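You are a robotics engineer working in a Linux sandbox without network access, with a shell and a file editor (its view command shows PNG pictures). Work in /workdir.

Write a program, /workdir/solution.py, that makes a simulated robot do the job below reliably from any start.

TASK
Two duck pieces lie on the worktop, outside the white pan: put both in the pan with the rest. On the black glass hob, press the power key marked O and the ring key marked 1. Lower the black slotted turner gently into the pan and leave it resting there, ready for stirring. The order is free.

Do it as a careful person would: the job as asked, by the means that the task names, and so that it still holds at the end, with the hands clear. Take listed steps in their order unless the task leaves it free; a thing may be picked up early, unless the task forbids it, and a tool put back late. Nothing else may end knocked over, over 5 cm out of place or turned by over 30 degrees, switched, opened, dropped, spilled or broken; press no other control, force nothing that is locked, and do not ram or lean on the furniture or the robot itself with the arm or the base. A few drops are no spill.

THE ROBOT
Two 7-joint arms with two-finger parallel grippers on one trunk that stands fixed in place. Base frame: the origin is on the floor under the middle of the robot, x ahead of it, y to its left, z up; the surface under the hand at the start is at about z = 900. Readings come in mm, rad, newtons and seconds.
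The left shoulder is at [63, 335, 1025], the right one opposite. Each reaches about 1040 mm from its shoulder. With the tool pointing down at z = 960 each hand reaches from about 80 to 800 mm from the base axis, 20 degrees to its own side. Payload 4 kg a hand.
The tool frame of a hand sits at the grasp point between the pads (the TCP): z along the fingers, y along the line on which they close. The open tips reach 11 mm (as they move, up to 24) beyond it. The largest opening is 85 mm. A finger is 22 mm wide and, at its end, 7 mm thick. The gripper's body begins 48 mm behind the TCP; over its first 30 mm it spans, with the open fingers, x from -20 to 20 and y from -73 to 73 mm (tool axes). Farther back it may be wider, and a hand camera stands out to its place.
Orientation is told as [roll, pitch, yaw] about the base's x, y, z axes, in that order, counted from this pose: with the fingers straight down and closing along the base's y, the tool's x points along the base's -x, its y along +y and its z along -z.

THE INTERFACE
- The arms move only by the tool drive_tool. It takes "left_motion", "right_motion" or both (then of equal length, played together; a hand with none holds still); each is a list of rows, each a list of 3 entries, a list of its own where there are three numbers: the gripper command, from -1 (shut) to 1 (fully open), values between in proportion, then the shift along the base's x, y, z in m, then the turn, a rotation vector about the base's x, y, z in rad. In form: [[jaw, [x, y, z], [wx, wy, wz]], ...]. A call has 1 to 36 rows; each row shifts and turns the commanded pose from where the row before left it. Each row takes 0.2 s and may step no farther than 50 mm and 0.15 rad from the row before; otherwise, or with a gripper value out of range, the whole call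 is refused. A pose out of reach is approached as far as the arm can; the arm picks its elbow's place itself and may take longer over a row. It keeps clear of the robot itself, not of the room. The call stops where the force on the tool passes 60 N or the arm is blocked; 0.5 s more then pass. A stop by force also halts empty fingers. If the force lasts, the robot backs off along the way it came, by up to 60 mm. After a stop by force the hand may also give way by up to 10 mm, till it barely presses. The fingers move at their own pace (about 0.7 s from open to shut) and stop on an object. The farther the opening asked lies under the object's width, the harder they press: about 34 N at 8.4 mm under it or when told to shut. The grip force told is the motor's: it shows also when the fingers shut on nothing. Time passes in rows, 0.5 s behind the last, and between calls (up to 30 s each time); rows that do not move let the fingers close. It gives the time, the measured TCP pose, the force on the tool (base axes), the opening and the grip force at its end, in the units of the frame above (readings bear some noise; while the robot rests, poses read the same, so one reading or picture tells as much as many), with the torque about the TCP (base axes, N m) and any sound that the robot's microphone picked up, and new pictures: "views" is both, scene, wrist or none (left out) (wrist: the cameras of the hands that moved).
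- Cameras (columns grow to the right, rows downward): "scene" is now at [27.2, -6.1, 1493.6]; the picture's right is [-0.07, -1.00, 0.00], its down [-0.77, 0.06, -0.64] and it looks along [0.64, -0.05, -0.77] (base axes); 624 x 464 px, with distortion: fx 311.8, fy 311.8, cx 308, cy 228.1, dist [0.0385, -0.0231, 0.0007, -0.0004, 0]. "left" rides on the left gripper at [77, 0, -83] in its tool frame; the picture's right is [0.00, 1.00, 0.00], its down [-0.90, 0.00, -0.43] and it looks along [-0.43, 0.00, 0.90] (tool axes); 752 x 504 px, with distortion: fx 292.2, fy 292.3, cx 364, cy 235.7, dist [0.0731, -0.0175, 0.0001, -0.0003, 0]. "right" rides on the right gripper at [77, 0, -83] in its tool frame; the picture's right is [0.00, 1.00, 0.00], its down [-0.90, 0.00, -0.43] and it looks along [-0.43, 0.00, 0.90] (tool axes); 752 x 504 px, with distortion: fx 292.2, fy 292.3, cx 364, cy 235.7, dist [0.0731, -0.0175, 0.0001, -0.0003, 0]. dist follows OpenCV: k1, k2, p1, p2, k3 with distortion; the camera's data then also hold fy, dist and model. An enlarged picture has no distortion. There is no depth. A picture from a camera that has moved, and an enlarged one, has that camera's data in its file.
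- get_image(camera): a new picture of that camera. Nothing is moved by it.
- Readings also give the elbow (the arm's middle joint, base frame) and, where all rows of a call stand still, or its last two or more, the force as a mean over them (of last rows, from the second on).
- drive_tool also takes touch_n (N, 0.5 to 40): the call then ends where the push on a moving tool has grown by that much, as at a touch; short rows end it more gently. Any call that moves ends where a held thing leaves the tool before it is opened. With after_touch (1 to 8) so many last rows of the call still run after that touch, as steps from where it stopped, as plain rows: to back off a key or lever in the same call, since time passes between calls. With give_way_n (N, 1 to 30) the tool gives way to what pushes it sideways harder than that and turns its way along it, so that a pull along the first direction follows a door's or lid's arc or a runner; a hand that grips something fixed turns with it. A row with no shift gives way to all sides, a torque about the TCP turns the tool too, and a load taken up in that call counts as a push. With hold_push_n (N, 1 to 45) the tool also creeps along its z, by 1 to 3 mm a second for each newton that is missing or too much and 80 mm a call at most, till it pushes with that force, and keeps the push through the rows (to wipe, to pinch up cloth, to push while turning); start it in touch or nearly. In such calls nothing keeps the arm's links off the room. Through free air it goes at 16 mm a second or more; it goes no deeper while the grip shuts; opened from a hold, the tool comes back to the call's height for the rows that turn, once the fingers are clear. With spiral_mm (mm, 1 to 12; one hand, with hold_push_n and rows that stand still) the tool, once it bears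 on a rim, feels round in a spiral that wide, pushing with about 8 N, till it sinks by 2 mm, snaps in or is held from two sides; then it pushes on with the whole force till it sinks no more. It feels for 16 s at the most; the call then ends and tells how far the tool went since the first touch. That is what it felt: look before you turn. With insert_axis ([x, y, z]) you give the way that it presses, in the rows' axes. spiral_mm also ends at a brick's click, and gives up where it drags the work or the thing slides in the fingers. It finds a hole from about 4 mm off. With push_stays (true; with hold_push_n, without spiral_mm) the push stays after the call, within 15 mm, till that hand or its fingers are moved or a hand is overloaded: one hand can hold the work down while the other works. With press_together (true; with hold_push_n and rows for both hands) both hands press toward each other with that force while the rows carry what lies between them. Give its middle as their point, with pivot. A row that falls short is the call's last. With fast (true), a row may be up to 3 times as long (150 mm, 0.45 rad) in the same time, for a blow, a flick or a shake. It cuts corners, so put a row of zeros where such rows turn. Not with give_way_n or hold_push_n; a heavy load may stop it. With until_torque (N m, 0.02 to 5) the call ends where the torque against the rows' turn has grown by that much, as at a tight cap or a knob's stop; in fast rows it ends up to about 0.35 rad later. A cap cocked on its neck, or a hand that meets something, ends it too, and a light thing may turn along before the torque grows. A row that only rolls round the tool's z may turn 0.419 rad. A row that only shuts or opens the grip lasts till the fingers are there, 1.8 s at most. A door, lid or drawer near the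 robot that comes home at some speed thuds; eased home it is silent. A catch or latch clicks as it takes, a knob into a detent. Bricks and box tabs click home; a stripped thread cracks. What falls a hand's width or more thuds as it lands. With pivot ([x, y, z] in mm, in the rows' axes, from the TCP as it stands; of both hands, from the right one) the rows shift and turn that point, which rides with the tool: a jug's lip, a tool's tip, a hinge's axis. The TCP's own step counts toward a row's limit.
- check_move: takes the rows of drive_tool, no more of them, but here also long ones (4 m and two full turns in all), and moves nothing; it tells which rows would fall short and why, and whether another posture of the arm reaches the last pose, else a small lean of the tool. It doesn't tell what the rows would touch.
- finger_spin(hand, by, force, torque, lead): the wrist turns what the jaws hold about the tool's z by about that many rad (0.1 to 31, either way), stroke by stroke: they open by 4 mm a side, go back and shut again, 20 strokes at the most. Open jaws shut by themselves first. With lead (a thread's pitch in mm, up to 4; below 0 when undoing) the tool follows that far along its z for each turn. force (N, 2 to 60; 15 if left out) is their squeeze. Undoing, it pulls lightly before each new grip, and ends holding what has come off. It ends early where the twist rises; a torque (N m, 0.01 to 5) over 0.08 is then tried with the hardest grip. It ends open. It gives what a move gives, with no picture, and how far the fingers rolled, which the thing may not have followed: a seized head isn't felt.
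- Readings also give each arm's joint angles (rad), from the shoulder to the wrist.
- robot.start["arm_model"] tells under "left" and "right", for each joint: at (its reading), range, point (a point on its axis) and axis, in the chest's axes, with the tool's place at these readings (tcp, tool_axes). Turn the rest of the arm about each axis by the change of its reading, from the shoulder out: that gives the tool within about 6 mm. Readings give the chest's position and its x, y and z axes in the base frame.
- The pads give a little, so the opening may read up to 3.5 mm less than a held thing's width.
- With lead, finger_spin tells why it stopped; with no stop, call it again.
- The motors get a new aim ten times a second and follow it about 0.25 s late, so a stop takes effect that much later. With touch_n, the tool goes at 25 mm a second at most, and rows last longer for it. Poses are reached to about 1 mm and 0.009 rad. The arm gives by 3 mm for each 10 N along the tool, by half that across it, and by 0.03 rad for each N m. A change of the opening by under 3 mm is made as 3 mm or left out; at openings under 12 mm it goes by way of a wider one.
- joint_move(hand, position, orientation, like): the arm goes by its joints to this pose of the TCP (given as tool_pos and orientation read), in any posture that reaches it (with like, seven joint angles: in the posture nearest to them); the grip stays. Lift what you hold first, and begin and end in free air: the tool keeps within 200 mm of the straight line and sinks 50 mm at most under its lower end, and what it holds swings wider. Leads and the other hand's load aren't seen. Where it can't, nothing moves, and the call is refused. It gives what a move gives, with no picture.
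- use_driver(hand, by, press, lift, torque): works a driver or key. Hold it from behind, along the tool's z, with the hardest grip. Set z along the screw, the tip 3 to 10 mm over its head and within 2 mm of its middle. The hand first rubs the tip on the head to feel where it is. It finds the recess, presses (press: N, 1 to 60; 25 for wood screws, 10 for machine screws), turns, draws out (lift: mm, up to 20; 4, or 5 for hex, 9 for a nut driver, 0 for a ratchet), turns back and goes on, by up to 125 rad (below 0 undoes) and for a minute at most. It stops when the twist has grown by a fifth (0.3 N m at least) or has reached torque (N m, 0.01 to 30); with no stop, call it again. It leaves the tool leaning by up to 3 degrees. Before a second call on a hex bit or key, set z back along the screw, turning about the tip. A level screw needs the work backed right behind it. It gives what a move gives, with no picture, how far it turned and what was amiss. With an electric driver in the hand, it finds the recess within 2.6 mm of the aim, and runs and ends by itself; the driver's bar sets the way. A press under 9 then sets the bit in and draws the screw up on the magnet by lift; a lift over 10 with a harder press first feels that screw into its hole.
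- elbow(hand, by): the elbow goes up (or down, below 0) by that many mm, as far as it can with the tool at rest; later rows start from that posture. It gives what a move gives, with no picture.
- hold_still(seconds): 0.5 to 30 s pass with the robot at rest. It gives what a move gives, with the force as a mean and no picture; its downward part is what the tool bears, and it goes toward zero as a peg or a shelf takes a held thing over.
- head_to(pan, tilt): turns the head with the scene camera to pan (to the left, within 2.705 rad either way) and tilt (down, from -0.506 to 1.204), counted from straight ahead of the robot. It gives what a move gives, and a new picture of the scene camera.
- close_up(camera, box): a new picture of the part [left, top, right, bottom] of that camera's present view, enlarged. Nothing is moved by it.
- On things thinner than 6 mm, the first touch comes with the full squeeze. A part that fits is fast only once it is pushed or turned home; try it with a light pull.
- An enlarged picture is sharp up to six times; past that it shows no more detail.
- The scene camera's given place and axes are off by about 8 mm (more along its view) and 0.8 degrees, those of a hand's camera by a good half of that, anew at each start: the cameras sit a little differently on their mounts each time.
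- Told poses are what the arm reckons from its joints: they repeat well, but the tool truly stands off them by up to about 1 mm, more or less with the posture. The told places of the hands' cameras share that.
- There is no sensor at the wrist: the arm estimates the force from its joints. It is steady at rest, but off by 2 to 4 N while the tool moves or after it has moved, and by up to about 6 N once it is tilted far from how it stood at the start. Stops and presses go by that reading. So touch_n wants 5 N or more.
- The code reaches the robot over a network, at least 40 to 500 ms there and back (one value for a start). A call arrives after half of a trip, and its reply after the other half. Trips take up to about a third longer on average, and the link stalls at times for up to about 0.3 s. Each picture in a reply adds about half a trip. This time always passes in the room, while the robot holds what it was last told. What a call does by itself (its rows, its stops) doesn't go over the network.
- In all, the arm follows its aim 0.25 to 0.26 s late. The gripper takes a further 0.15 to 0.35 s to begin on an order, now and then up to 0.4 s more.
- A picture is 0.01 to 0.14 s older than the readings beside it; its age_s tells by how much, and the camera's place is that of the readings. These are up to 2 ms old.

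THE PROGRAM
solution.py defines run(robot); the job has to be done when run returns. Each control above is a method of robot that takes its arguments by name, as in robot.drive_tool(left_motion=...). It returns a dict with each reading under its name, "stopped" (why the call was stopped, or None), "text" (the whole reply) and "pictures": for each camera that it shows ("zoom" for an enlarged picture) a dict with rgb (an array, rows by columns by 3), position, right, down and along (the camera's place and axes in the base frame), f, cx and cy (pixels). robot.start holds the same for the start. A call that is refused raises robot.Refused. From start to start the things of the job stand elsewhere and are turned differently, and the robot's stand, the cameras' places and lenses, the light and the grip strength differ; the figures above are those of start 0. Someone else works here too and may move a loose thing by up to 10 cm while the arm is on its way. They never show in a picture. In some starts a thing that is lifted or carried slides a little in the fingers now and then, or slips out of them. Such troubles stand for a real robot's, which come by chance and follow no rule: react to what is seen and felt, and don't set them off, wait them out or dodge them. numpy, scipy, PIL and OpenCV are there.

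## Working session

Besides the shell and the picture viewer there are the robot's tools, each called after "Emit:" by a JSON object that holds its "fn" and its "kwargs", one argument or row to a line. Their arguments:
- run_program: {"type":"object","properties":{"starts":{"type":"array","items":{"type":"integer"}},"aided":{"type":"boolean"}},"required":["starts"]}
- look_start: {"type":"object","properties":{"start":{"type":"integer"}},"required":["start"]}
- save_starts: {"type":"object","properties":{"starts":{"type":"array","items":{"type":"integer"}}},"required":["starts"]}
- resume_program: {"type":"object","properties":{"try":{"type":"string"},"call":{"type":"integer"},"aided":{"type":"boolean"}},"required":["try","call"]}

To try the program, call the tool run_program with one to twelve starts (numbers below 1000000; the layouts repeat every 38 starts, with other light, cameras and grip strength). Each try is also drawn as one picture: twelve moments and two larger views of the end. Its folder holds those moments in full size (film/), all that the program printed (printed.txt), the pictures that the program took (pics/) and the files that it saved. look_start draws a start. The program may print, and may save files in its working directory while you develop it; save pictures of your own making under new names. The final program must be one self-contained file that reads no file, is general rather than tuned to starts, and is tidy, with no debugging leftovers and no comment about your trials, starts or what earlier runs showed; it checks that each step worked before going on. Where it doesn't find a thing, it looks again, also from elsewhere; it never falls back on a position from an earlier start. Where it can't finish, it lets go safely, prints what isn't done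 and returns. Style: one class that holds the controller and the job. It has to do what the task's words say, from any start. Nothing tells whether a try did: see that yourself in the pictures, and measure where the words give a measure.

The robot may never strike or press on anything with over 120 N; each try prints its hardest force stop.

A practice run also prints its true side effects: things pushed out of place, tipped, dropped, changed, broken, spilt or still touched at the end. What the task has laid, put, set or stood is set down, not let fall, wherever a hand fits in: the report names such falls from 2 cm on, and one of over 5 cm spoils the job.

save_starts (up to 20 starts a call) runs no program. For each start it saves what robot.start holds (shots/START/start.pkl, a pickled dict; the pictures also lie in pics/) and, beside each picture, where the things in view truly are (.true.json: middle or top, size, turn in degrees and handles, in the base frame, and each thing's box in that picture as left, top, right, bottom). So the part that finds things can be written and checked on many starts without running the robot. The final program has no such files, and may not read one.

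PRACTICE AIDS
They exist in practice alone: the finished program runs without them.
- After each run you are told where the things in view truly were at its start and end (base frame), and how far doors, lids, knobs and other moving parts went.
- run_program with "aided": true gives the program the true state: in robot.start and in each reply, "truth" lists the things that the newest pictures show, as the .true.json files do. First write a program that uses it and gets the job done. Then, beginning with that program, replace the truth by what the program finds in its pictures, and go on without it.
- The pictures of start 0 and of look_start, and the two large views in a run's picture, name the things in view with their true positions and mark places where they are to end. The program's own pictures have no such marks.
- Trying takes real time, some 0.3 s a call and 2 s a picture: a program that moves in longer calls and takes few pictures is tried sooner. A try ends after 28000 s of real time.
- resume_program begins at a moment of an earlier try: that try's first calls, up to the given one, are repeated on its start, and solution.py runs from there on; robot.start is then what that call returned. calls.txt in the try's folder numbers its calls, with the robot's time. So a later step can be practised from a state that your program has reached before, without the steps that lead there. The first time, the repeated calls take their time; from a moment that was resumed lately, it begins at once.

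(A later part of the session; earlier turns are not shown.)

View /workdir/dev/v.png

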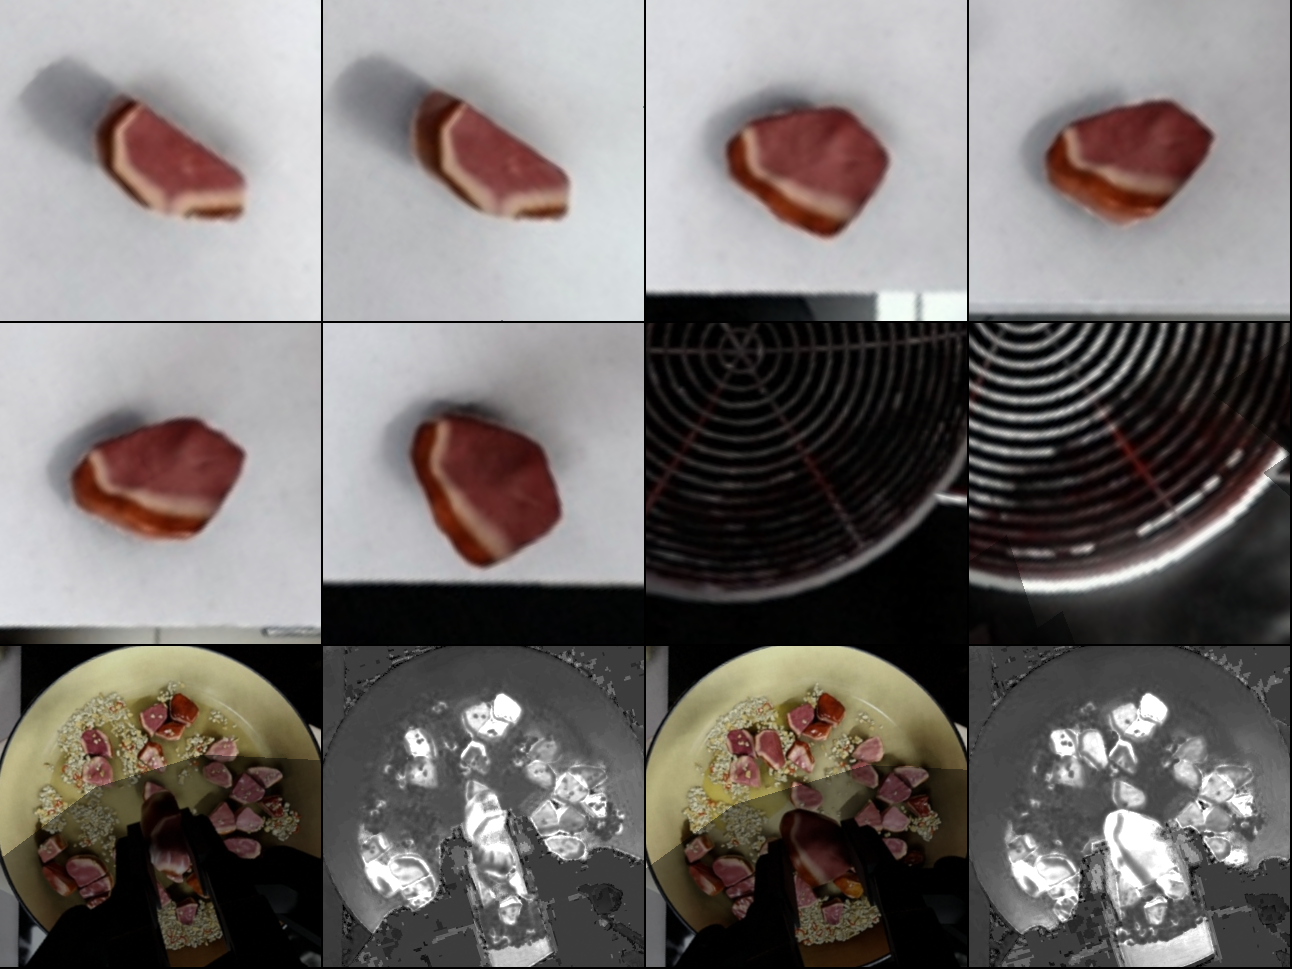

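```bash
cd /workdir && wc -l dev/main.py dev/debug.py && cat dev/main.py
```

```text
  797 dev/main.py
   54 dev/debug.py
  851 total
"""Put two duck pieces in the pan, switch on ring 1 of the hob and rest the turner in the pan.

Lengths are in mm, angles in rad, places in the robot's base frame. A pose is a pair of a place
and a rotation matrix. The head camera finds things; a hand camera finds them again from close by
just before the hand acts.
"""
from itertools import product

import cv2
import numpy as np
from scipy import ndimage
from scipy.spatial.transform import Rotation

DEG = np.pi / 180
UP = np.array([0.0, 0.0, 1.0])

# The robot.
SIDE = {"left": 1, "right": -1}
FULL_OPENING = 85.0
WRIST_TO_TCP = 310.0
WRIST_RANGE = (275.0, 714.0)            # usable distances from the shoulder to the wrist
TIP_REACH = 23.5                        # of the nearly shut fingertips beyond the TCP
CAMERA_AHEAD = np.diag([1.0, -1.0, -1.0])   # fingers down, hand camera on the side of +x

HEAD_VIEWS = ((0.0, 0.85), (0.3, 0.75), (-0.3, 0.95))     # pan, tilt
AHEAD = np.array([620.0, 0.0, 913.0])   # the middle of what the arms reach on the worktop

# Heights in the kitchen.
WORKTOP = 900.0
GLASS = WORKTOP + 5
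PAN_FLOOR = GLASS + 5
PAN_RIM = GLASS + 58
BOWL_RIM = WORKTOP + 100
HOVER = WORKTOP + 140                   # a TCP this high carries things over both rims

# Shapes of the things.
PAN_RADIUS = 151.0
PAN_OVER_HANDLES = 188.0
BOWL_RADIUS = 105.0
DUCK_HEIGHT = 27.0
KEY_RADIUS = 9.3
KEYS = {"O": 130.0, "-": 85.0, "+": 45.0, "1": -20.0, "2": -75.0, "3": -130.0}   # along the row
DIGIT_BESIDE_KEY = -21.0
TURNER_ALONG = np.array([-168, -150, -100, -70, -45, -10, 25, 45, 56, 75, 100, 130, 160])
TURNER_HALF_WIDTH = np.array([6, 10, 10.5, 9.5, 8, 6.5, 7, 11, 14.5, 19, 23, 28, 29])
TURNER_UNDERSIDE = np.array([2, 0, 2, 5, 9, 12, 7, 3, 1, 0, 7, 17, 27])
TURNER_ON_RIM = np.array([-98.0, 0.0, 2.0])     # the point of the handle that is laid on the rim
TURNER_OPENING = 40.0
BLADE_FIRST = 4 * DEG                   # held this much steeper than it will lie, the blade lands first


class Trouble(Exception):
    """A step didn't go as planned; the job looks again and retries."""


class Cook:
    """The controller and the job."""

    def __init__(self, robot):
        self.robot = robot
        self.readings = dict(robot.start)
        self.opening = dict.fromkeys(SIDE, FULL_OPENING)
        self.holding = dict.fromkeys(SIDE, False)
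        chest = np.array(robot.start["chest position"])
        self.shoulder = {hand: chest + robot.start["arm_model"][hand]["point"][1] for hand in SIDE}
        self.white = {name: self.white_of(shot) for name, shot in robot.start["pictures"].items()}
        self.whole = {}                 # each camera's latest whole picture
        self.main = self.helper = None  # the hand on the side of the pan, and the other one
        self.pan = self.bowl = self.panel = None

    # ------------------------------------------------------------------ geometry

    @staticmethod
    def unit(heading):
        return np.array([np.cos(heading), np.sin(heading), 0.0])

    @staticmethod
    def wrap(angle, near=0.0):
        return near + (angle - near + np.pi) % (2 * np.pi) - np.pi

    @staticmethod
    def attitude(heading, tilt=0.0, roll=0.0):
        """Fingers down, tipped by tilt toward heading; the hand camera is on that side."""
        return Rotation.from_euler("ZXY", [heading, roll, -tilt]).as_matrix() @ CAMERA_AHEAD

    @staticmethod
    def frame(place, heading, pitch=0.0):
        """A thing's own frame: x toward heading, dipping by pitch."""
        return place, Rotation.from_euler("ZY", [heading, pitch]).as_matrix()

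    @staticmethod
    def relative(pose, frame):
        return frame[1].T @ (pose[0] - frame[0]), frame[1].T @ pose[1]

    @staticmethod
    def absolute(pose, frame):
        return frame[0] + frame[1] @ pose[0], frame[1] @ pose[1]

    def angles(self, rotation, near):
        heading, roll, pitch = Rotation.from_matrix(rotation @ CAMERA_AHEAD).as_euler("ZXY")
        return np.array([self.wrap(heading, near), -pitch, roll])

    def bearing(self, hand, place):
        x, y = place[:2] - self.shoulder[hand][:2]
        return np.arctan2(y, x)

    def reaches(self, hand, place, rotation):
        """Whether the elbow and the wrist joints have room to spare in this pose."""
        wrist = place - WRIST_TO_TCP * rotation[:, 2]
        distance = np.linalg.norm(wrist - self.shoulder[hand])
        bearing = self.bearing(hand, wrist)
        twist = self.angles(rotation, bearing)[0] - bearing
        return WRIST_RANGE[0] < distance < WRIST_RANGE[1] and abs(twist) < 140 * DEG and wrist[0] > 170

    def within_reach(self, hand, place, least_tilt=0):
        """The most upright pose at a place, or as near to it as the hand gets."""
        heading = self.bearing(hand, place)
        for short, tilt in product(range(0, 400, 20), range(least_tilt, 46, 5)):
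            pose = place - short * self.unit(heading), self.attitude(heading, tilt * DEG)
            if self.reaches(hand, *pose):
                return pose
        return place, self.attitude(heading)

    def clearance(self, place, rotation, opening):
        """The gap that the gripper leaves to the pan and to the mixing bowl."""
        half = opening / 2
        sections = [(11, half + 7, 20), (13, half + 16, -10), (14, half + 32, -28),
                    (16, half / 2 + 50, -52), (18, half / 4 + 63, -73), (37, 37, -110)]
        hull = [(a * x, b * y, z) for x, y, z in sections for a in (-1, 0, 1) for b in (-1, 1)]
        hull += list(product((55, 100), (-22, 22), (-62,)))
        points = place + np.array(hull) @ rotation.T
        gap = np.inf
        for centre, radius, top in ((self.pan, PAN_OVER_HANDLES, PAN_RIM), (self.bowl, BOWL_RADIUS, BOWL_RIM)):
            if centre is not None:
                beside = np.linalg.norm(points[:, :2] - centre[:2], axis=1) - radius
                gap = min(gap, np.maximum(beside, points[:, 2] - top).min())
        return gap

    # ------------------------------------------------------------------ motion

    def pose(self, hand):
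        turn = Rotation.from_euler("xyz", self.readings[hand + "_orientation"]).as_matrix()
        return np.array(self.readings[hand + "_tool_pos"]), turn @ np.diag([-1.0, 1.0, -1.0])

    def note(self, reply):
        self.readings.update(reply)
        return reply

    def row(self, hand, shift=(0, 0, 0), turn=(0, 0, 0)):
        jaw = 2 * self.opening[hand] / FULL_OPENING - 1
        return [float(jaw), [float(v) / 1000 for v in shift], [float(v) for v in turn]]

    def drive(self, hand, rows, **options):
        """Play the rows and tell why they were stopped, if they were."""
        stopped = self.note(self.robot.drive_tool(**{hand + "_motion": rows}, **options))["stopped"]
        if self.holding[hand] and (self.readings[hand + "_grip_width"] < 4 or "left the" in (stopped or "")):
            self.holding[hand] = False
            raise Trouble("it slipped out of the fingers")
        return stopped

    def move(self, hand, place, rotation=None, step=40.0):
        """Go straight to a pose, easing in and out, the wrist turning the way that it has room."""
        for _ in range(3):
            here, now = self.pose(hand)
            rotation = now if rotation is None else rotation
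            joints = self.readings[hand + "_joint angles"]
            first = self.angles(now, -SIDE[hand] * (joints[0] + joints[2] + joints[6]))
            last = self.angles(rotation, self.bearing(hand, place - WRIST_TO_TCP * rotation[:, 2]))
            length = max(np.linalg.norm(place - here) / step, np.linalg.norm(last - first) / 0.125)
            count = int(np.ceil(length)) + 2
            pace = np.minimum(np.minimum(np.arange(1, count + 1), np.arange(count, 0, -1)), 2)
            shares = np.r_[0, np.cumsum(pace)] / pace.sum()
            turns = [self.attitude(*(first + share * (last - first))) for share in shares]
            rows = [self.row(hand, (place - here) * (shares[i + 1] - shares[i]),
                             Rotation.from_matrix(turns[i + 1] @ turns[i].T).as_rotvec())
                    for i in range(count)]
            stopped = self.drive(hand, rows[:36])
            here, now = self.pose(hand)
            if np.linalg.norm(place - here) < 4 and Rotation.from_matrix(rotation @ now.T).magnitude() < 0.04:
                return
            if stopped and "force" in stopped:
                break
        raise Trouble(f"the {hand} hand didn't get where it should ({stopped})")

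    def rise(self, hand, height):
        place = self.pose(hand)[0]
        if place[2] < height - 5:
            self.move(hand, np.r_[place[:2], height], step=25)

    def lower(self, hand, height, force=6.0):
        """Sink slowly to a height or to a touch, and tell whether it touched."""
        drop = self.pose(hand)[0][2] - height
        count = int(np.clip(np.ceil(drop / 4), 1, 36))
        return bool(self.drive(hand, [self.row(hand, -UP * drop / count)] * count, touch_n=force))

    def set_opening(self, hand, opening):
        self.opening[hand] = opening
        self.drive(hand, [self.row(hand)])

    def grasp(self, hand, widths):
        """Shut the fingers and check that what they hold has a width in this range."""
        self.set_opening(hand, 0.0)
        width = self.readings[hand + "_grip_width"]
        if not widths[0] < width < widths[1]:
            raise Trouble(f"the fingers shut at {width:.0f} mm")
        self.holding[hand] = True
        return width

    def release(self, hand, margin):
        self.holding[hand] = False
        self.set_opening(hand, min(self.readings[hand + "_grip_width"] + margin, FULL_OPENING))

    def park(self, hand):
        """Take the open hand up and to its own side, out of the head camera's view."""
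        place = np.array([450.0, SIDE[hand] * 560.0, 1160.0])
        here = self.pose(hand)[0]
        if np.linalg.norm(place - here) < 20:
            return
        self.rise(hand, HOVER)
        self.opening[hand] = FULL_OPENING
        between = np.array([480.0, 0.7 * here[1] + 0.3 * place[1], 1130.0])
        self.move(hand, *self.within_reach(hand, between))
        self.move(hand, place, self.attitude(0.0))

    def let_go_safely(self):
        """Set down what a hand still holds, free the fingers and withdraw both hands."""
        for hand in SIDE:
            try:
                if self.holding[hand]:
                    self.lower(hand, WORKTOP + TIP_REACH + 2)
            except Trouble as trouble:
                print("While setting down:", trouble)
            try:
                if self.opening[hand] < FULL_OPENING:
                    self.release(hand, 18)
                self.park(hand)
            except Trouble as trouble:
                print("While withdrawing:", trouble)

    # ------------------------------------------------------------------ pictures

    @staticmethod
    def white_of(shot):
        """A camera's colour cast, from the bright worktop that fills much of its picture."""
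        pixels = shot["rgb"].reshape(-1, 3).astype(np.float32)
        pixels = pixels[pixels.max(axis=1) < 252]
        level = pixels.min(axis=1)
        colour = np.median(pixels[level >= np.percentile(level, 65)], axis=0)
        return colour / colour.mean()

    @staticmethod
    def project(shot, points):
        rays = points - shot["position"]
        depth = np.maximum(rays @ shot["along"], 1.0)
        x, y = rays @ shot["right"] / depth, rays @ shot["down"] / depth
        k1, k2 = shot.get("dist", (0, 0))[:2]
        square = np.minimum(x * x + y * y, 3.0)
        gain = shot["f"] * (1 + k1 * square + k2 * square ** 2)
        return gain * x + shot["cx"], gain * y + shot["cy"]

    def picture(self, camera, around=None, half=None):
        """A new picture; with around and half, enlarged to that patch of the worktop."""
        if around is None:
            shot = self.whole[camera] = self.note(self.robot.get_image(camera=camera))["pictures"][camera]
        else:
            corners = around + np.array(list(product((-1, 1), (-1, 1), (0,)))) * (*half, 0)
            columns, rows = self.project(self.whole[camera], corners)
            height, width = self.whole[camera]["rgb"].shape[:2]
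            box = [max(columns.min(), 0), max(rows.min(), 0), min(columns.max(), width), min(rows.max(), height)]
            shot = self.note(self.robot.close_up(camera=camera, box=[int(v) for v in box]))["pictures"]["zoom"]
        shot = dict(shot, rgb=shot["rgb"] / self.white[camera])
        if camera in SIDE:
            shot["gripper"] = (*self.pose(camera), self.readings[camera + "_grip_width"], self.holding[camera])
        return shot

    def top_view(self, shot, centre, half, cell):
        """The picture laid on the level plane through centre: colours, what is seen, places."""
        steps = [np.arange(-int(h / cell), int(h / cell) + 1) * cell for h in half]
        places = centre + np.stack(np.meshgrid(*steps, [0.0], indexing="ij"), axis=-1)[:, :, 0]
        columns, rows = self.project(shot, places)
        rgb = shot["rgb"].astype(np.float32)
        seen = (columns > 1) & (rows > 1) & (columns < rgb.shape[1] - 2) & (rows < rgb.shape[0] - 2)
        if "gripper" in shot:
            place, rotation, opening, holding = shot["gripper"]
            eye, rays = (shot["position"] - place) @ rotation, (places - shot["position"]) @ rotation
            tips = TIP_REACH + (14 if holding else 6) - 12.5 * (opening / FULL_OPENING) ** 2.5
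            gap = -10 if holding else opening / 2 - 6
            for x in (-14, 0, 26 if holding else 16):
                hit = eye + rays * ((x - eye[0]) / np.minimum(rays[..., :1], -1e-6))
                aside, ahead = np.abs(hit[..., 1]), hit[..., 2]
                inner = gap - 0.8 * np.maximum(-22 - ahead, 0)
                outer = opening / 2 + 18 + 0.9 * (tips - ahead)
                seen &= ~((ahead < tips) & (aside > inner) & (aside < outer)) & (ahead > -44)
        view = cv2.remap(rgb, columns.astype(np.float32), rows.astype(np.float32), cv2.INTER_LINEAR,
                         borderMode=cv2.BORDER_REPLICATE)
        return view, seen, places

    @staticmethod
    def disc(diameter, cell):
        size = 2 * max(int(diameter / cell / 2), 1) + 1
        return cv2.getStructuringElement(cv2.MORPH_ELLIPSE, (size, size))

    @staticmethod
    def redness(view):
        return (view[..., 0] - view[..., 1]) / (view[..., 0] + view[..., 1] + 25)

    def match(self, evidence, seen, places, shape, size, headings=(0.0,), scales=(1.0,)):
        """Where a shape fits best: (score, place, heading).

        shape(along, across) gives the cells where evidence should be 1 and those where it should
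        be 0. The score is the difference of their means; unseen cells don't count.
        """
        cell = places[1, 0, 0] - places[0, 0, 0]
        steps = np.arange(-int(size / cell), int(size / cell) + 1) * cell
< truncated lines 319-521 >
...taken + 0.2 * np.exp(-ndimage.distance_transform_edt(~taken) / 6)).astype(np.float32)
        x, y = np.mgrid[-50:51, -50:51]
        plans = []
        for twist in range(-60, 61, 15):
            heading = self.bearing(hand, self.pan) + twist * DEG
            along, across = x * np.cos(heading) + y * np.sin(heading), y * np.cos(heading) - x * np.sin(heading)
            piece = (along / 22) ** 2 + (across / (width / 2 + 4)) ** 2 < 1
            fingers = (np.abs(along + 4) < 15) & (np.abs(across) < width / 2 + 13)
            overlap = cv2.filter2D(crowd, -1, np.maximum(2.0 * piece, fingers).astype(np.float32))
            hollows = (overlap == ndimage.minimum_filter(overlap, 15)) & ~taken
            for cell, tilt in product(zip(*np.nonzero(hollows)), range(15, 51, 5)):
                rotation = self.attitude(heading, tilt * DEG)
                place = np.r_[self.pan[:2] + offsets[cell], PAN_FLOOR + 18] - 17 * rotation[:, 2]
                if self.reaches(hand, np.r_[place[:2], HOVER - 30], rotation):
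                    plans.append((overlap[cell] + 3 * tilt + 0.3 * abs(twist), (place, rotation)))
        if not plans:
            raise Trouble("the pan is out of reach")
        return min(plans, key=lambda plan: plan[0])[1]

    def place_duck(self, hand, width):
        place, rotation = self.plan_duck_spot(hand, *self.look_into_pan(hand), width)
        self.move(hand, np.r_[place[:2], HOVER - 30], rotation, step=25)
        self.move(hand, place + 35 * UP, step=15)
        self.lower(hand, place[2] - 8)
        self.release(hand, 10)
        self.rise(hand, HOVER - 30)

    def put_ducks_in_pan(self):
        placed, not_ducks, views = 0, [], list(HEAD_VIEWS)
        for _ in range(14):
            seen = self.find_ducks(self.survey(*views[0]), AHEAD - (150, 0, 0), (300, 520), 2)
            seen = [centre for centre, _ in seen if all(np.linalg.norm(centre - other) > 25 for other in not_ducks)]
            if not seen:
                views.pop(0)
                if placed >= 2 or not views:
                    return placed >= 2
                continue
            near = np.linalg.norm((seen[0] - self.shoulder[self.main])[:2]) < 800
            hand = self.main if near else self.helper
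            try:
                width = self.pick_duck(hand, seen[0])
                if width is None:
                    not_ducks.append(seen[0])
                    continue
                self.place_duck(hand, width)
                placed += 1
            except Trouble as trouble:
                print("Duck piece:", trouble)
                self.let_go_safely()
        return False

    # ------------------------------------------------------------------ the keys

    def on_panel(self, along_row):
        centre, heading = self.panel
        return centre + along_row * self.unit(heading + 90 * DEG)

    def read_hob(self, hand):
        """Fix the keys' place from close by; give the red digits beside the three ring keys."""
        centre, heading = self.panel
        for back in (40, -10, 90):
            self.rise(hand, HOVER - 30)
            self.move(hand, np.r_[centre[:2], HOVER] - back * self.unit(heading), self.attitude(heading, 10 * DEG))
            shot = self.picture(hand)
            score, *panel = self.find_panel(shot, centre, (75, 210), 0.75, heading + np.arange(-3, 3.1, 0.75) * DEG)
            if score > 0.35:
                break
        else:
            raise Trouble("the keys aren't in view")
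        self.panel = panel
        shot = self.picture(hand, self.on_panel(KEYS["2"] + DIGIT_BESIDE_KEY), (40, 85))
        views = [self.top_view(shot, self.on_panel(KEYS[ring] + DIGIT_BESIDE_KEY), (14, 11), 0.5)[0] for ring in "123"]
        return [np.clip((view[..., 0] - view[..., 1:].max(axis=2) - 20) / 60, 0, 1) for view in views]

    @staticmethod
    def hob_state(digits):
        """Whether the display is lit, and whether ring 1 shows other than the idle rings' zero."""
        lit = [digit.sum() > 40 for digit in digits]
        if sum(lit) < 2:
            return False, False
        likeness = [cv2.matchTemplate(np.pad(digits[0], 8), idle, cv2.TM_CCORR_NORMED).max() for idle in digits[1:]]
        return True, lit[0] and max(likeness) < 0.8

    def press(self, hand, key, force):
        """One press with the shut fingertips, backing off in the same call."""
        self.opening[hand] = 0.0
        above = self.on_panel(KEYS[key]) + (TIP_REACH + 14) * UP
        self.move(hand, above + 35 * UP, self.attitude(self.panel[1]))
        self.move(hand, above, step=15)
        down = [self.row(hand, -2 * UP)] * int(12 + force / 3)
        after = [self.row(hand, -2 * UP), self.row(hand), self.row(hand, 12 * UP), self.row(hand, 20 * UP)]
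        self.drive(hand, down + after, touch_n=force, after_touch=len(after))
        self.rise(hand, HOVER - 30)
        self.opening[hand] = FULL_OPENING

    def switch_on_ring(self):
        """Press the power key, then ring key 1; a key is pressed again, harder, only if it didn't take."""
        forces = {key: [8, 14, 24, 38] for key in "O1"}
        for _ in range(12):
            try:
                powered, ring_on = self.hob_state(self.read_hob(self.main))
                key = "1" if powered else "O"
                if ring_on or not forces[key]:
                    return ring_on
                self.press(self.main, key, forces[key].pop(0))
            except Trouble as trouble:
                print("Hob:", trouble)
                self.let_go_safely()
        return False

    # ------------------------------------------------------------------ the turner

    def plan_turner_grip(self, centre, heading):
        """(hand, place, rotation, final): final if that hold can go on to lay it in the pan."""
        plans = []
        for hand, along, tilt, roll, back in product(SIDE, (-100, -80, -60, -45, -25), (0, 15, 25, 35, 40, 45),
                                                     (-12, -6, 0, 6, 12), (0, 180)):
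            rotation = self.attitude(heading + back * DEG, tilt * DEG, roll * DEG)
            place = centre + along * self.unit(heading) - 16 * rotation[:, 2]
            place[2] = WORKTOP + 3 + np.abs(rotation[2]) @ (11, 16, TIP_REACH)
            if not (self.reaches(hand, place, rotation) and self.reaches(hand, np.r_[place[:2], HOVER], rotation)):
                continue
            final = hand == self.main and not back and tilt >= 35 and along in (-60, -45)
            cost = (60 * (not final) + 0.3 * abs(along + 55) + 0.3 * abs(tilt - (37 if final else 20)) + abs(roll)
                    + 8 * max(14 - self.clearance(place, rotation, TURNER_OPENING), 0))
            plans.append((cost, (hand, place, rotation, final)))
        if not plans:
            raise Trouble("the turner is out of reach")
        return min(plans, key=lambda plan: plan[0])[1]

    def spot_turner(self, shot, centre):
        """The turner's middle and the way its blade points, from a hand camera."""
        near = np.r_[centre[:2], WORKTOP + 13]
        _, centre, heading = self.find_turner(shot, near, (300, 300), 3, np.arange(0, 360, 4) * DEG)
        score, centre, heading = self.find_turner(shot, centre, (200, 200), 1.25, heading + np.arange(-4, 4.1, 0.5) * DEG)
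        if score < 0.55:
            raise Trouble("the turner isn't where it was seen")
        return centre, heading

    def pick_turner(self, centre, heading):
        """Take the turner by its handle: (hand, final, the hand's pose in the turner's own frame)."""
        hand = self.plan_turner_grip(centre, heading)[0]
        shot = self.look_down(hand, centre, HOVER + 85, least_tilt=25)
        if self.bowl is not None:
            score, bowl, _ = self.find_bowl(shot, self.bowl, (170, 170), 1.5)
            if score > 0.3 and np.linalg.norm(bowl - self.bowl) < 55:
                self.bowl = bowl
        centre, heading = self.spot_turner(shot, centre)
        for _ in range(4):
            hand, place, rotation, final = self.plan_turner_grip(centre, heading)
            self.park(self.helper if hand == self.main else self.main)
            self.opening[hand] = TURNER_OPENING
            self.move(hand, np.r_[place[:2], HOVER], rotation)
            planned = self.frame(np.r_[centre[:2], WORKTOP], heading)
            centre, heading = self.spot_turner(self.picture(hand), centre)
            lying = self.frame(np.r_[centre[:2], WORKTOP], heading)
            hold = self.relative((place, rotation), planned)
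            if np.linalg.norm(lying[0] - planned[0]) < 18 and np.abs(lying[1] - planned[1]).max() < 0.08:
                break
        else:
            raise Trouble("the turner doesn't stay where it was seen")
        place, rotation = self.absolute(hold, lying)
        self.move(hand, np.r_[place[:2], HOVER - 15], rotation)
        self.move(hand, place + 25 * UP, step=15)
        self.lower(hand, place[2], force=8)
        if self.pose(hand)[0][2] > place[2] + 6:
            raise Trouble("a finger met something on the way down")
        self.grasp(hand, (8, 28))
        self.move(hand, np.r_[place[:2], HOVER], step=15)
        return hand, final, hold

    def relay_turner(self, hand, hold):
        """Lay the turner on the strip before the hob, where the main hand can take it the right way."""
        side = SIDE[self.helper]
        lying = self.frame(np.array([self.panel[0][0] - 160, side * 130, WORKTOP]), side * 60 * DEG)
        place, rotation = self.absolute(hold, lying)
        self.move(hand, np.r_[place[:2], HOVER], rotation, step=25)
        self.move(hand, place + 25 * UP, step=15)
        self.lower(hand, place[2] - 1.5)
        self.release(hand, 20)
        self.rise(hand, HOVER)

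    def plan_turner_rest(self, hand, hold, meat, offsets):
        """Where the blade lies lowest with the handle on the rim: that point of the rim, heading, pitch."""
        radius = np.linalg.norm(offsets, axis=2)
        ground = np.maximum(np.interp(radius, (112, 135, PAN_RADIUS), (PAN_FLOOR, PAN_FLOOR + 22, PAN_RIM)),
                            PAN_FLOOR + 24 * meat)
        along = np.repeat(np.arange(-30, 165, 5), 7)
        across = np.tile(np.linspace(-1, 1, 7), len(along) // 7) * np.interp(along, TURNER_ALONG, TURNER_HALF_WIDTH)
        under = np.interp(along, TURNER_ALONG, TURNER_UNDERSIDE) - TURNER_ON_RIM[2]
        lever = along - TURNER_ON_RIM[0]
        plans = []
        for twist, aside in product(range(-50, 51, 5), range(-25, 26, 5)):
            heading = self.bearing(hand, self.pan) + twist * DEG
            ahead, left = self.unit(heading), self.unit(heading + 90 * DEG)
            rim = aside * left - np.sqrt(PAN_RADIUS ** 2 - aside ** 2) * ahead
            cells = rim + lever[:, None] * ahead + across[:, None] * left
            below = ndimage.map_coordinates(ground, (cells[:, :2] - offsets[0, 0]).T, order=0, mode="nearest")
            pitch = np.arcsin(np.min((PAN_RIM + under - below) / lever))
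            place, rotation = self.absolute(hold, self.resting(rim, heading, pitch + BLADE_FIRST))
            if self.reaches(hand, place + 70 * UP, rotation):
                plans.append((-pitch / DEG + 0.04 * abs(twist) + 0.06 * abs(aside), (rim, heading, pitch)))
        if not plans:
            raise Trouble("the pan is out of reach")
        return min(plans, key=lambda plan: plan[0])[1]

    def resting(self, rim, heading, pitch):
        """The turner's frame with its handle on the rim, at this offset from the pan's middle."""
        place, rotation = self.frame(self.pan + rim, heading, pitch)
        return place - rotation @ TURNER_ON_RIM, rotation

    def lay_turner_in_pan(self, hand, hold, meat, offsets):
        """Lower it blade first till the handle meets the rim, and let go."""
        rim, heading, pitch = self.plan_turner_rest(hand, hold, meat, offsets)
        place, rotation = self.absolute(hold, self.resting(rim, heading, pitch + BLADE_FIRST))
        self.move(hand, place + 70 * UP, rotation, step=25)
        self.refine_pan(self.picture(hand))
        place, rotation = self.absolute(hold, self.resting(rim, heading, pitch + BLADE_FIRST))
        self.move(hand, place + 70 * UP, step=25)
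        self.move(hand, place + 40 * UP, step=10)
        self.lower(hand, place[2] - 8)
        self.release(hand, 18)
        self.move(hand, self.pose(hand)[0] + 60 * UP - 15 * self.unit(heading), step=15)

    def turner_rests_in_pan(self):
        """Whether its blade and its middle are seen well inside the rim."""
        self.opening[self.main] = FULL_OPENING
        back = 60 * self.unit(self.bearing(self.main, self.pan))
        shot = self.look_down(self.main, self.pan - back, PAN_RIM + 135, least_tilt=30)
        score, centre, heading = self.find_turner(shot, self.pan - 15 * UP, (240, 240), 2, np.arange(0, 360, 3) * DEG)
        inside = [np.linalg.norm((centre + along * self.unit(heading) - self.pan)[:2]) for along in (-20, 150)]
        return score > 0.4 and inside[0] < PAN_RADIUS - 25 and inside[1] < PAN_RADIUS - 10

    def put_turner_in_pan(self):
        meat = None
        views = list(HEAD_VIEWS)
        for _ in range(9):
            try:
                if meat is None:
                    meat, offsets = self.look_into_pan(self.main)
                shot = self.survey(*views[0])
                score, centre, heading = self.find_turner(shot, AHEAD, (480, 520), 3, np.arange(0, 360, 4) * DEG)
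                if score < 0.45 or np.linalg.norm((centre - self.pan)[:2]) < PAN_RADIUS:
                    if self.turner_rests_in_pan():
                        return True
                    views.append(views.pop(0))
                    continue
                hand, final, hold = self.pick_turner(centre, heading)
                if not final:
                    self.relay_turner(hand, hold)
                    continue
                self.lay_turner_in_pan(hand, hold, meat, offsets)
                if self.turner_rests_in_pan():
                    return True
            except Trouble as trouble:
                print("Turner:", trouble)
                self.let_go_safely()
        return False

    # ------------------------------------------------------------------ the job

    def run(self):
        steps = {"the duck pieces put in the pan": self.put_ducks_in_pan,
                 "the power key and ring key 1 pressed": self.switch_on_ring,
                 "the turner laid in the pan": self.put_turner_in_pan}
        undone = list(steps)
        try:
            if self.find_fixtures():
                for name, step in steps.items():
                    if step():
                        undone.remove(name)
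            else:
                print("The pan and the hob's keys weren't found.")
        except (Trouble, self.robot.Refused) as trouble:
            print("Stopped:", trouble)
        self.let_go_safely()
        print("Not done: " + "; ".join(undone) if undone else "All done.")


def run(robot):
    Cook(robot).run()
```

```bash
cd /workdir && cat dev/debug.py dev/off.py dev/cat.py; ls runs; ls runs/005*
```

```text
# ---- debug wrapper (development only)
import pickle as _pk, time as _tm, functools as _ft, traceback as _tb
_log=[]; _shots=[]
def _L(*a): _log.append(' '.join(str(x) for x in a))
def _r(v):
    if isinstance(v,dict): return 'shot%s'%v.get('id','')
    if isinstance(v,np.ndarray):
        if v.shape==(3,3):
            h,r,p=Rotation.from_matrix(v@CAMERA_AHEAD).as_euler('ZXY',degrees=True); return 'R(%.0f,%.0f,%.0f)'%(h,-p,r)
        return '['+','.join('%.0f'%x for x in v)+']' if v.ndim==1 and v.size<4 else '~'
    if isinstance(v,(list,tuple)): return '('+' '.join(_r(x) for x in v)+')'
    if isinstance(v,(float,np.floating)): return '%.2f'%v
    return str(v)
def _wrap(name):
    f=getattr(Cook,name)
    def g(self,*a,**k):
        t=_tm.process_time()
        r=f(self,*a,**k)
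        _L('  ',name,_r([x for x in a if isinstance(x,(str,dict))]),'->',_r(r),'cpu%.1f'%(_tm.process_time()-t)); return r
    setattr(Cook,name,g)
for _n in ['find_pan','find_bowl','find_panel','find_turner','find_ducks','plan_duck_grip','plan_duck_spot','plan_turner_grip','plan_turner_rest','turner_rests_in_pan']: _wrap(_n)
_hs=Cook.hob_state
def _hob(d):
    r=_hs(d); _L('   hob',[int(x.sum()) for x in d],[round(float(cv2.matchTemplate(np.pad(d[0],8),i,cv2.TM_CCORR_NORMED).max()),2) for i in d[1:]],r); return r
Cook.hob_state=staticmethod(_hob)
_pic=Cook.picture
def _picture(self,camera,*a):
    s=_pic(self,camera,*a); s['id']=len(_shots)
    _shots.append(dict(s,rgb=cv2.imencode('.jpg',np.clip(s['rgb']*self.white[camera]+.5,0,255).astype(np.uint8),[1,97])[1],white=self.white[camera],camera=camera,truth=self.readings.get('truth'),pan=self.pan,bowl=self.bowl,panel=self.panel,caller=_tb.extract_stack()[-3].name+'/'+_tb.extract_stack()[-2].name))
    return s
Cook.picture=_picture
class _Rob:
    def __init__(s,r): s.r=r; s.start=r.start; s.Refused=r.Refused; s.n=0
    def __getattr__(s,name):
        f=getattr(s.r,name)
        def g(**k):
            o=f(**k); s.n+=1
            if name=='drive_tool':
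                h='left' if 'left_motion' in k else 'right'
                who=[x.name for x in _tb.extract_stack()[:-1] if x.name not in ('drive','g')][-2:]
                _L(s.n,'%.0fs'%o['time'],h[0],'/'.join(who),len(k[h+'_motion']),o[h+'_tool_pos'],'F',o[h+'_ft_force'],'w',o[h+'_grip_width'],'q',np.round(o[h+'_joint angles'],1).tolist(),(o['stopped'] or '')[:150],[l for l in o['text'].split('\n') if 'sound' in l or 'heard' in l] or '')
            for t in o.get('truth',[]):
                if t['name']=='slotted turner' or (t['name']=='duck piece' and t['size'] in ([36,30,29],[31,39,25])):
                    key=t['name']+str(t['size']); v=(t['centre'],t['yaw'],t['tilt'],t['foot_top_z'])
                    if s.__dict__.get(key)!=v: s.__dict__[key]=v; _L('      TRUE',t['name'][:7],t['size'][0],*v)
            return o
        return g
def run(robot):
    try: Cook(_Rob(robot)).run()
    except Exception: _L(_tb.format_exc()); raise
    finally:
        open('log.txt','w').write('\n'.join(_log)+'\n'); _pk.dump(_shots,open('shots.pkl','wb'))
import sys,json,pickle,time,numpy as np,cv2
sys.path.insert(0,'dev')
from main import *
class R: pass
def truth(s):
    th={}
    for c in ['scene','left','right']:
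        for t in json.load(open(f'shots/{s%38}/pics/000_{c}.true.json'))['things']:
            if t['name']=='duck piece':
                if t['foot_top_z'][0]<903: th['duck%d'%t['size'][0]]=t
            else: th[t['name']]=t
    k=np.array(th['hob power key']['centre'])
    return dict(pan=np.array(th['shallow casserole pan']['centre']),panel=k-[0,130,0],bowl=k+[91,390,0],turner=np.array(th['slotted turner']['centre']),yaw=th['slotted turner']['yaw'],ducks=[np.array(th[k]['centre']) for k in th if k.startswith('duck')])
def cook(s):
    r=R(); r.start=pickle.load(open(f'shots/{s}/start.pkl','rb')); return Cook(r)
def shot(c,cam):
    p=c.robot.start['pictures'][cam]; p=dict(p,rgb=p['rgb']/c.white[cam])
    if cam!='scene': p['gripper']=(*c.pose(cam),85.)
    return p
import glob,re
def runshots(d):
    S=pickle.load(open(d+'/shots.pkl','rb'))
    for s in S: s['raw']=cv2.imdecode(s['rgb'],1); s['rgb']=s['raw']/s['white']
    return S
_c=None
def bare(s=None):
    global _c
    _c=_c or cook(0)
    if s is not None: _c.pan,_c.bowl,_c.panel=s['pan'],s['bowl'],s['panel']
    return _c
def up(v):  # top view -> upright image
    return np.clip(v[::-1,::-1],0,255).astype(np.uint8).copy()
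def sheet(ims,cols,name='dev/v.png'):
    h=max(i.shape[0] for i in ims); w=max(i.shape[1] for i in ims)
    ims=[np.pad(i if i.ndim==3 else np.dstack([i]*3),((0,h-i.shape[0]+2),(0,w-i.shape[1]+2),(0,0))) for i in ims]
    while len(ims)%cols: ims.append(ims[0]*0)
    cv2.imwrite(name,np.vstack([np.hstack(ims[k:k+cols]) for k in range(0,len(ims),cols)])[...,::-1])
import sys,cv2,numpy as np
# usage: cat.py out cols width files...
out,cols,w=sys.argv[1],int(sys.argv[2]),int(sys.argv[3])
ims=[cv2.imread(f) for f in sys.argv[4:]]
ims=[cv2.resize(i,(w,int(i.shape[0]*w/i.shape[1])),interpolation=cv2.INTER_AREA if i.shape[1]>w else cv2.INTER_CUBIC) for i in ims]
rows=[]
for k in range(0,len(ims),cols):
    r=ims[k:k+cols]; h=max(i.shape[0] for i in r)
    r=[np.pad(i,((0,h-i.shape[0]),(0,0),(0,0))) for i in r]
    while len(r)<cols: r.append(r[0]*0)
    rows.append(np.hstack(r))
cv2.imwrite(out,np.vstack(rows))
003_start0
004_start26
005_start2
calls.txt
film
film.png
log.txt
pics
printed.txt
shots.pkl
solution.py
```

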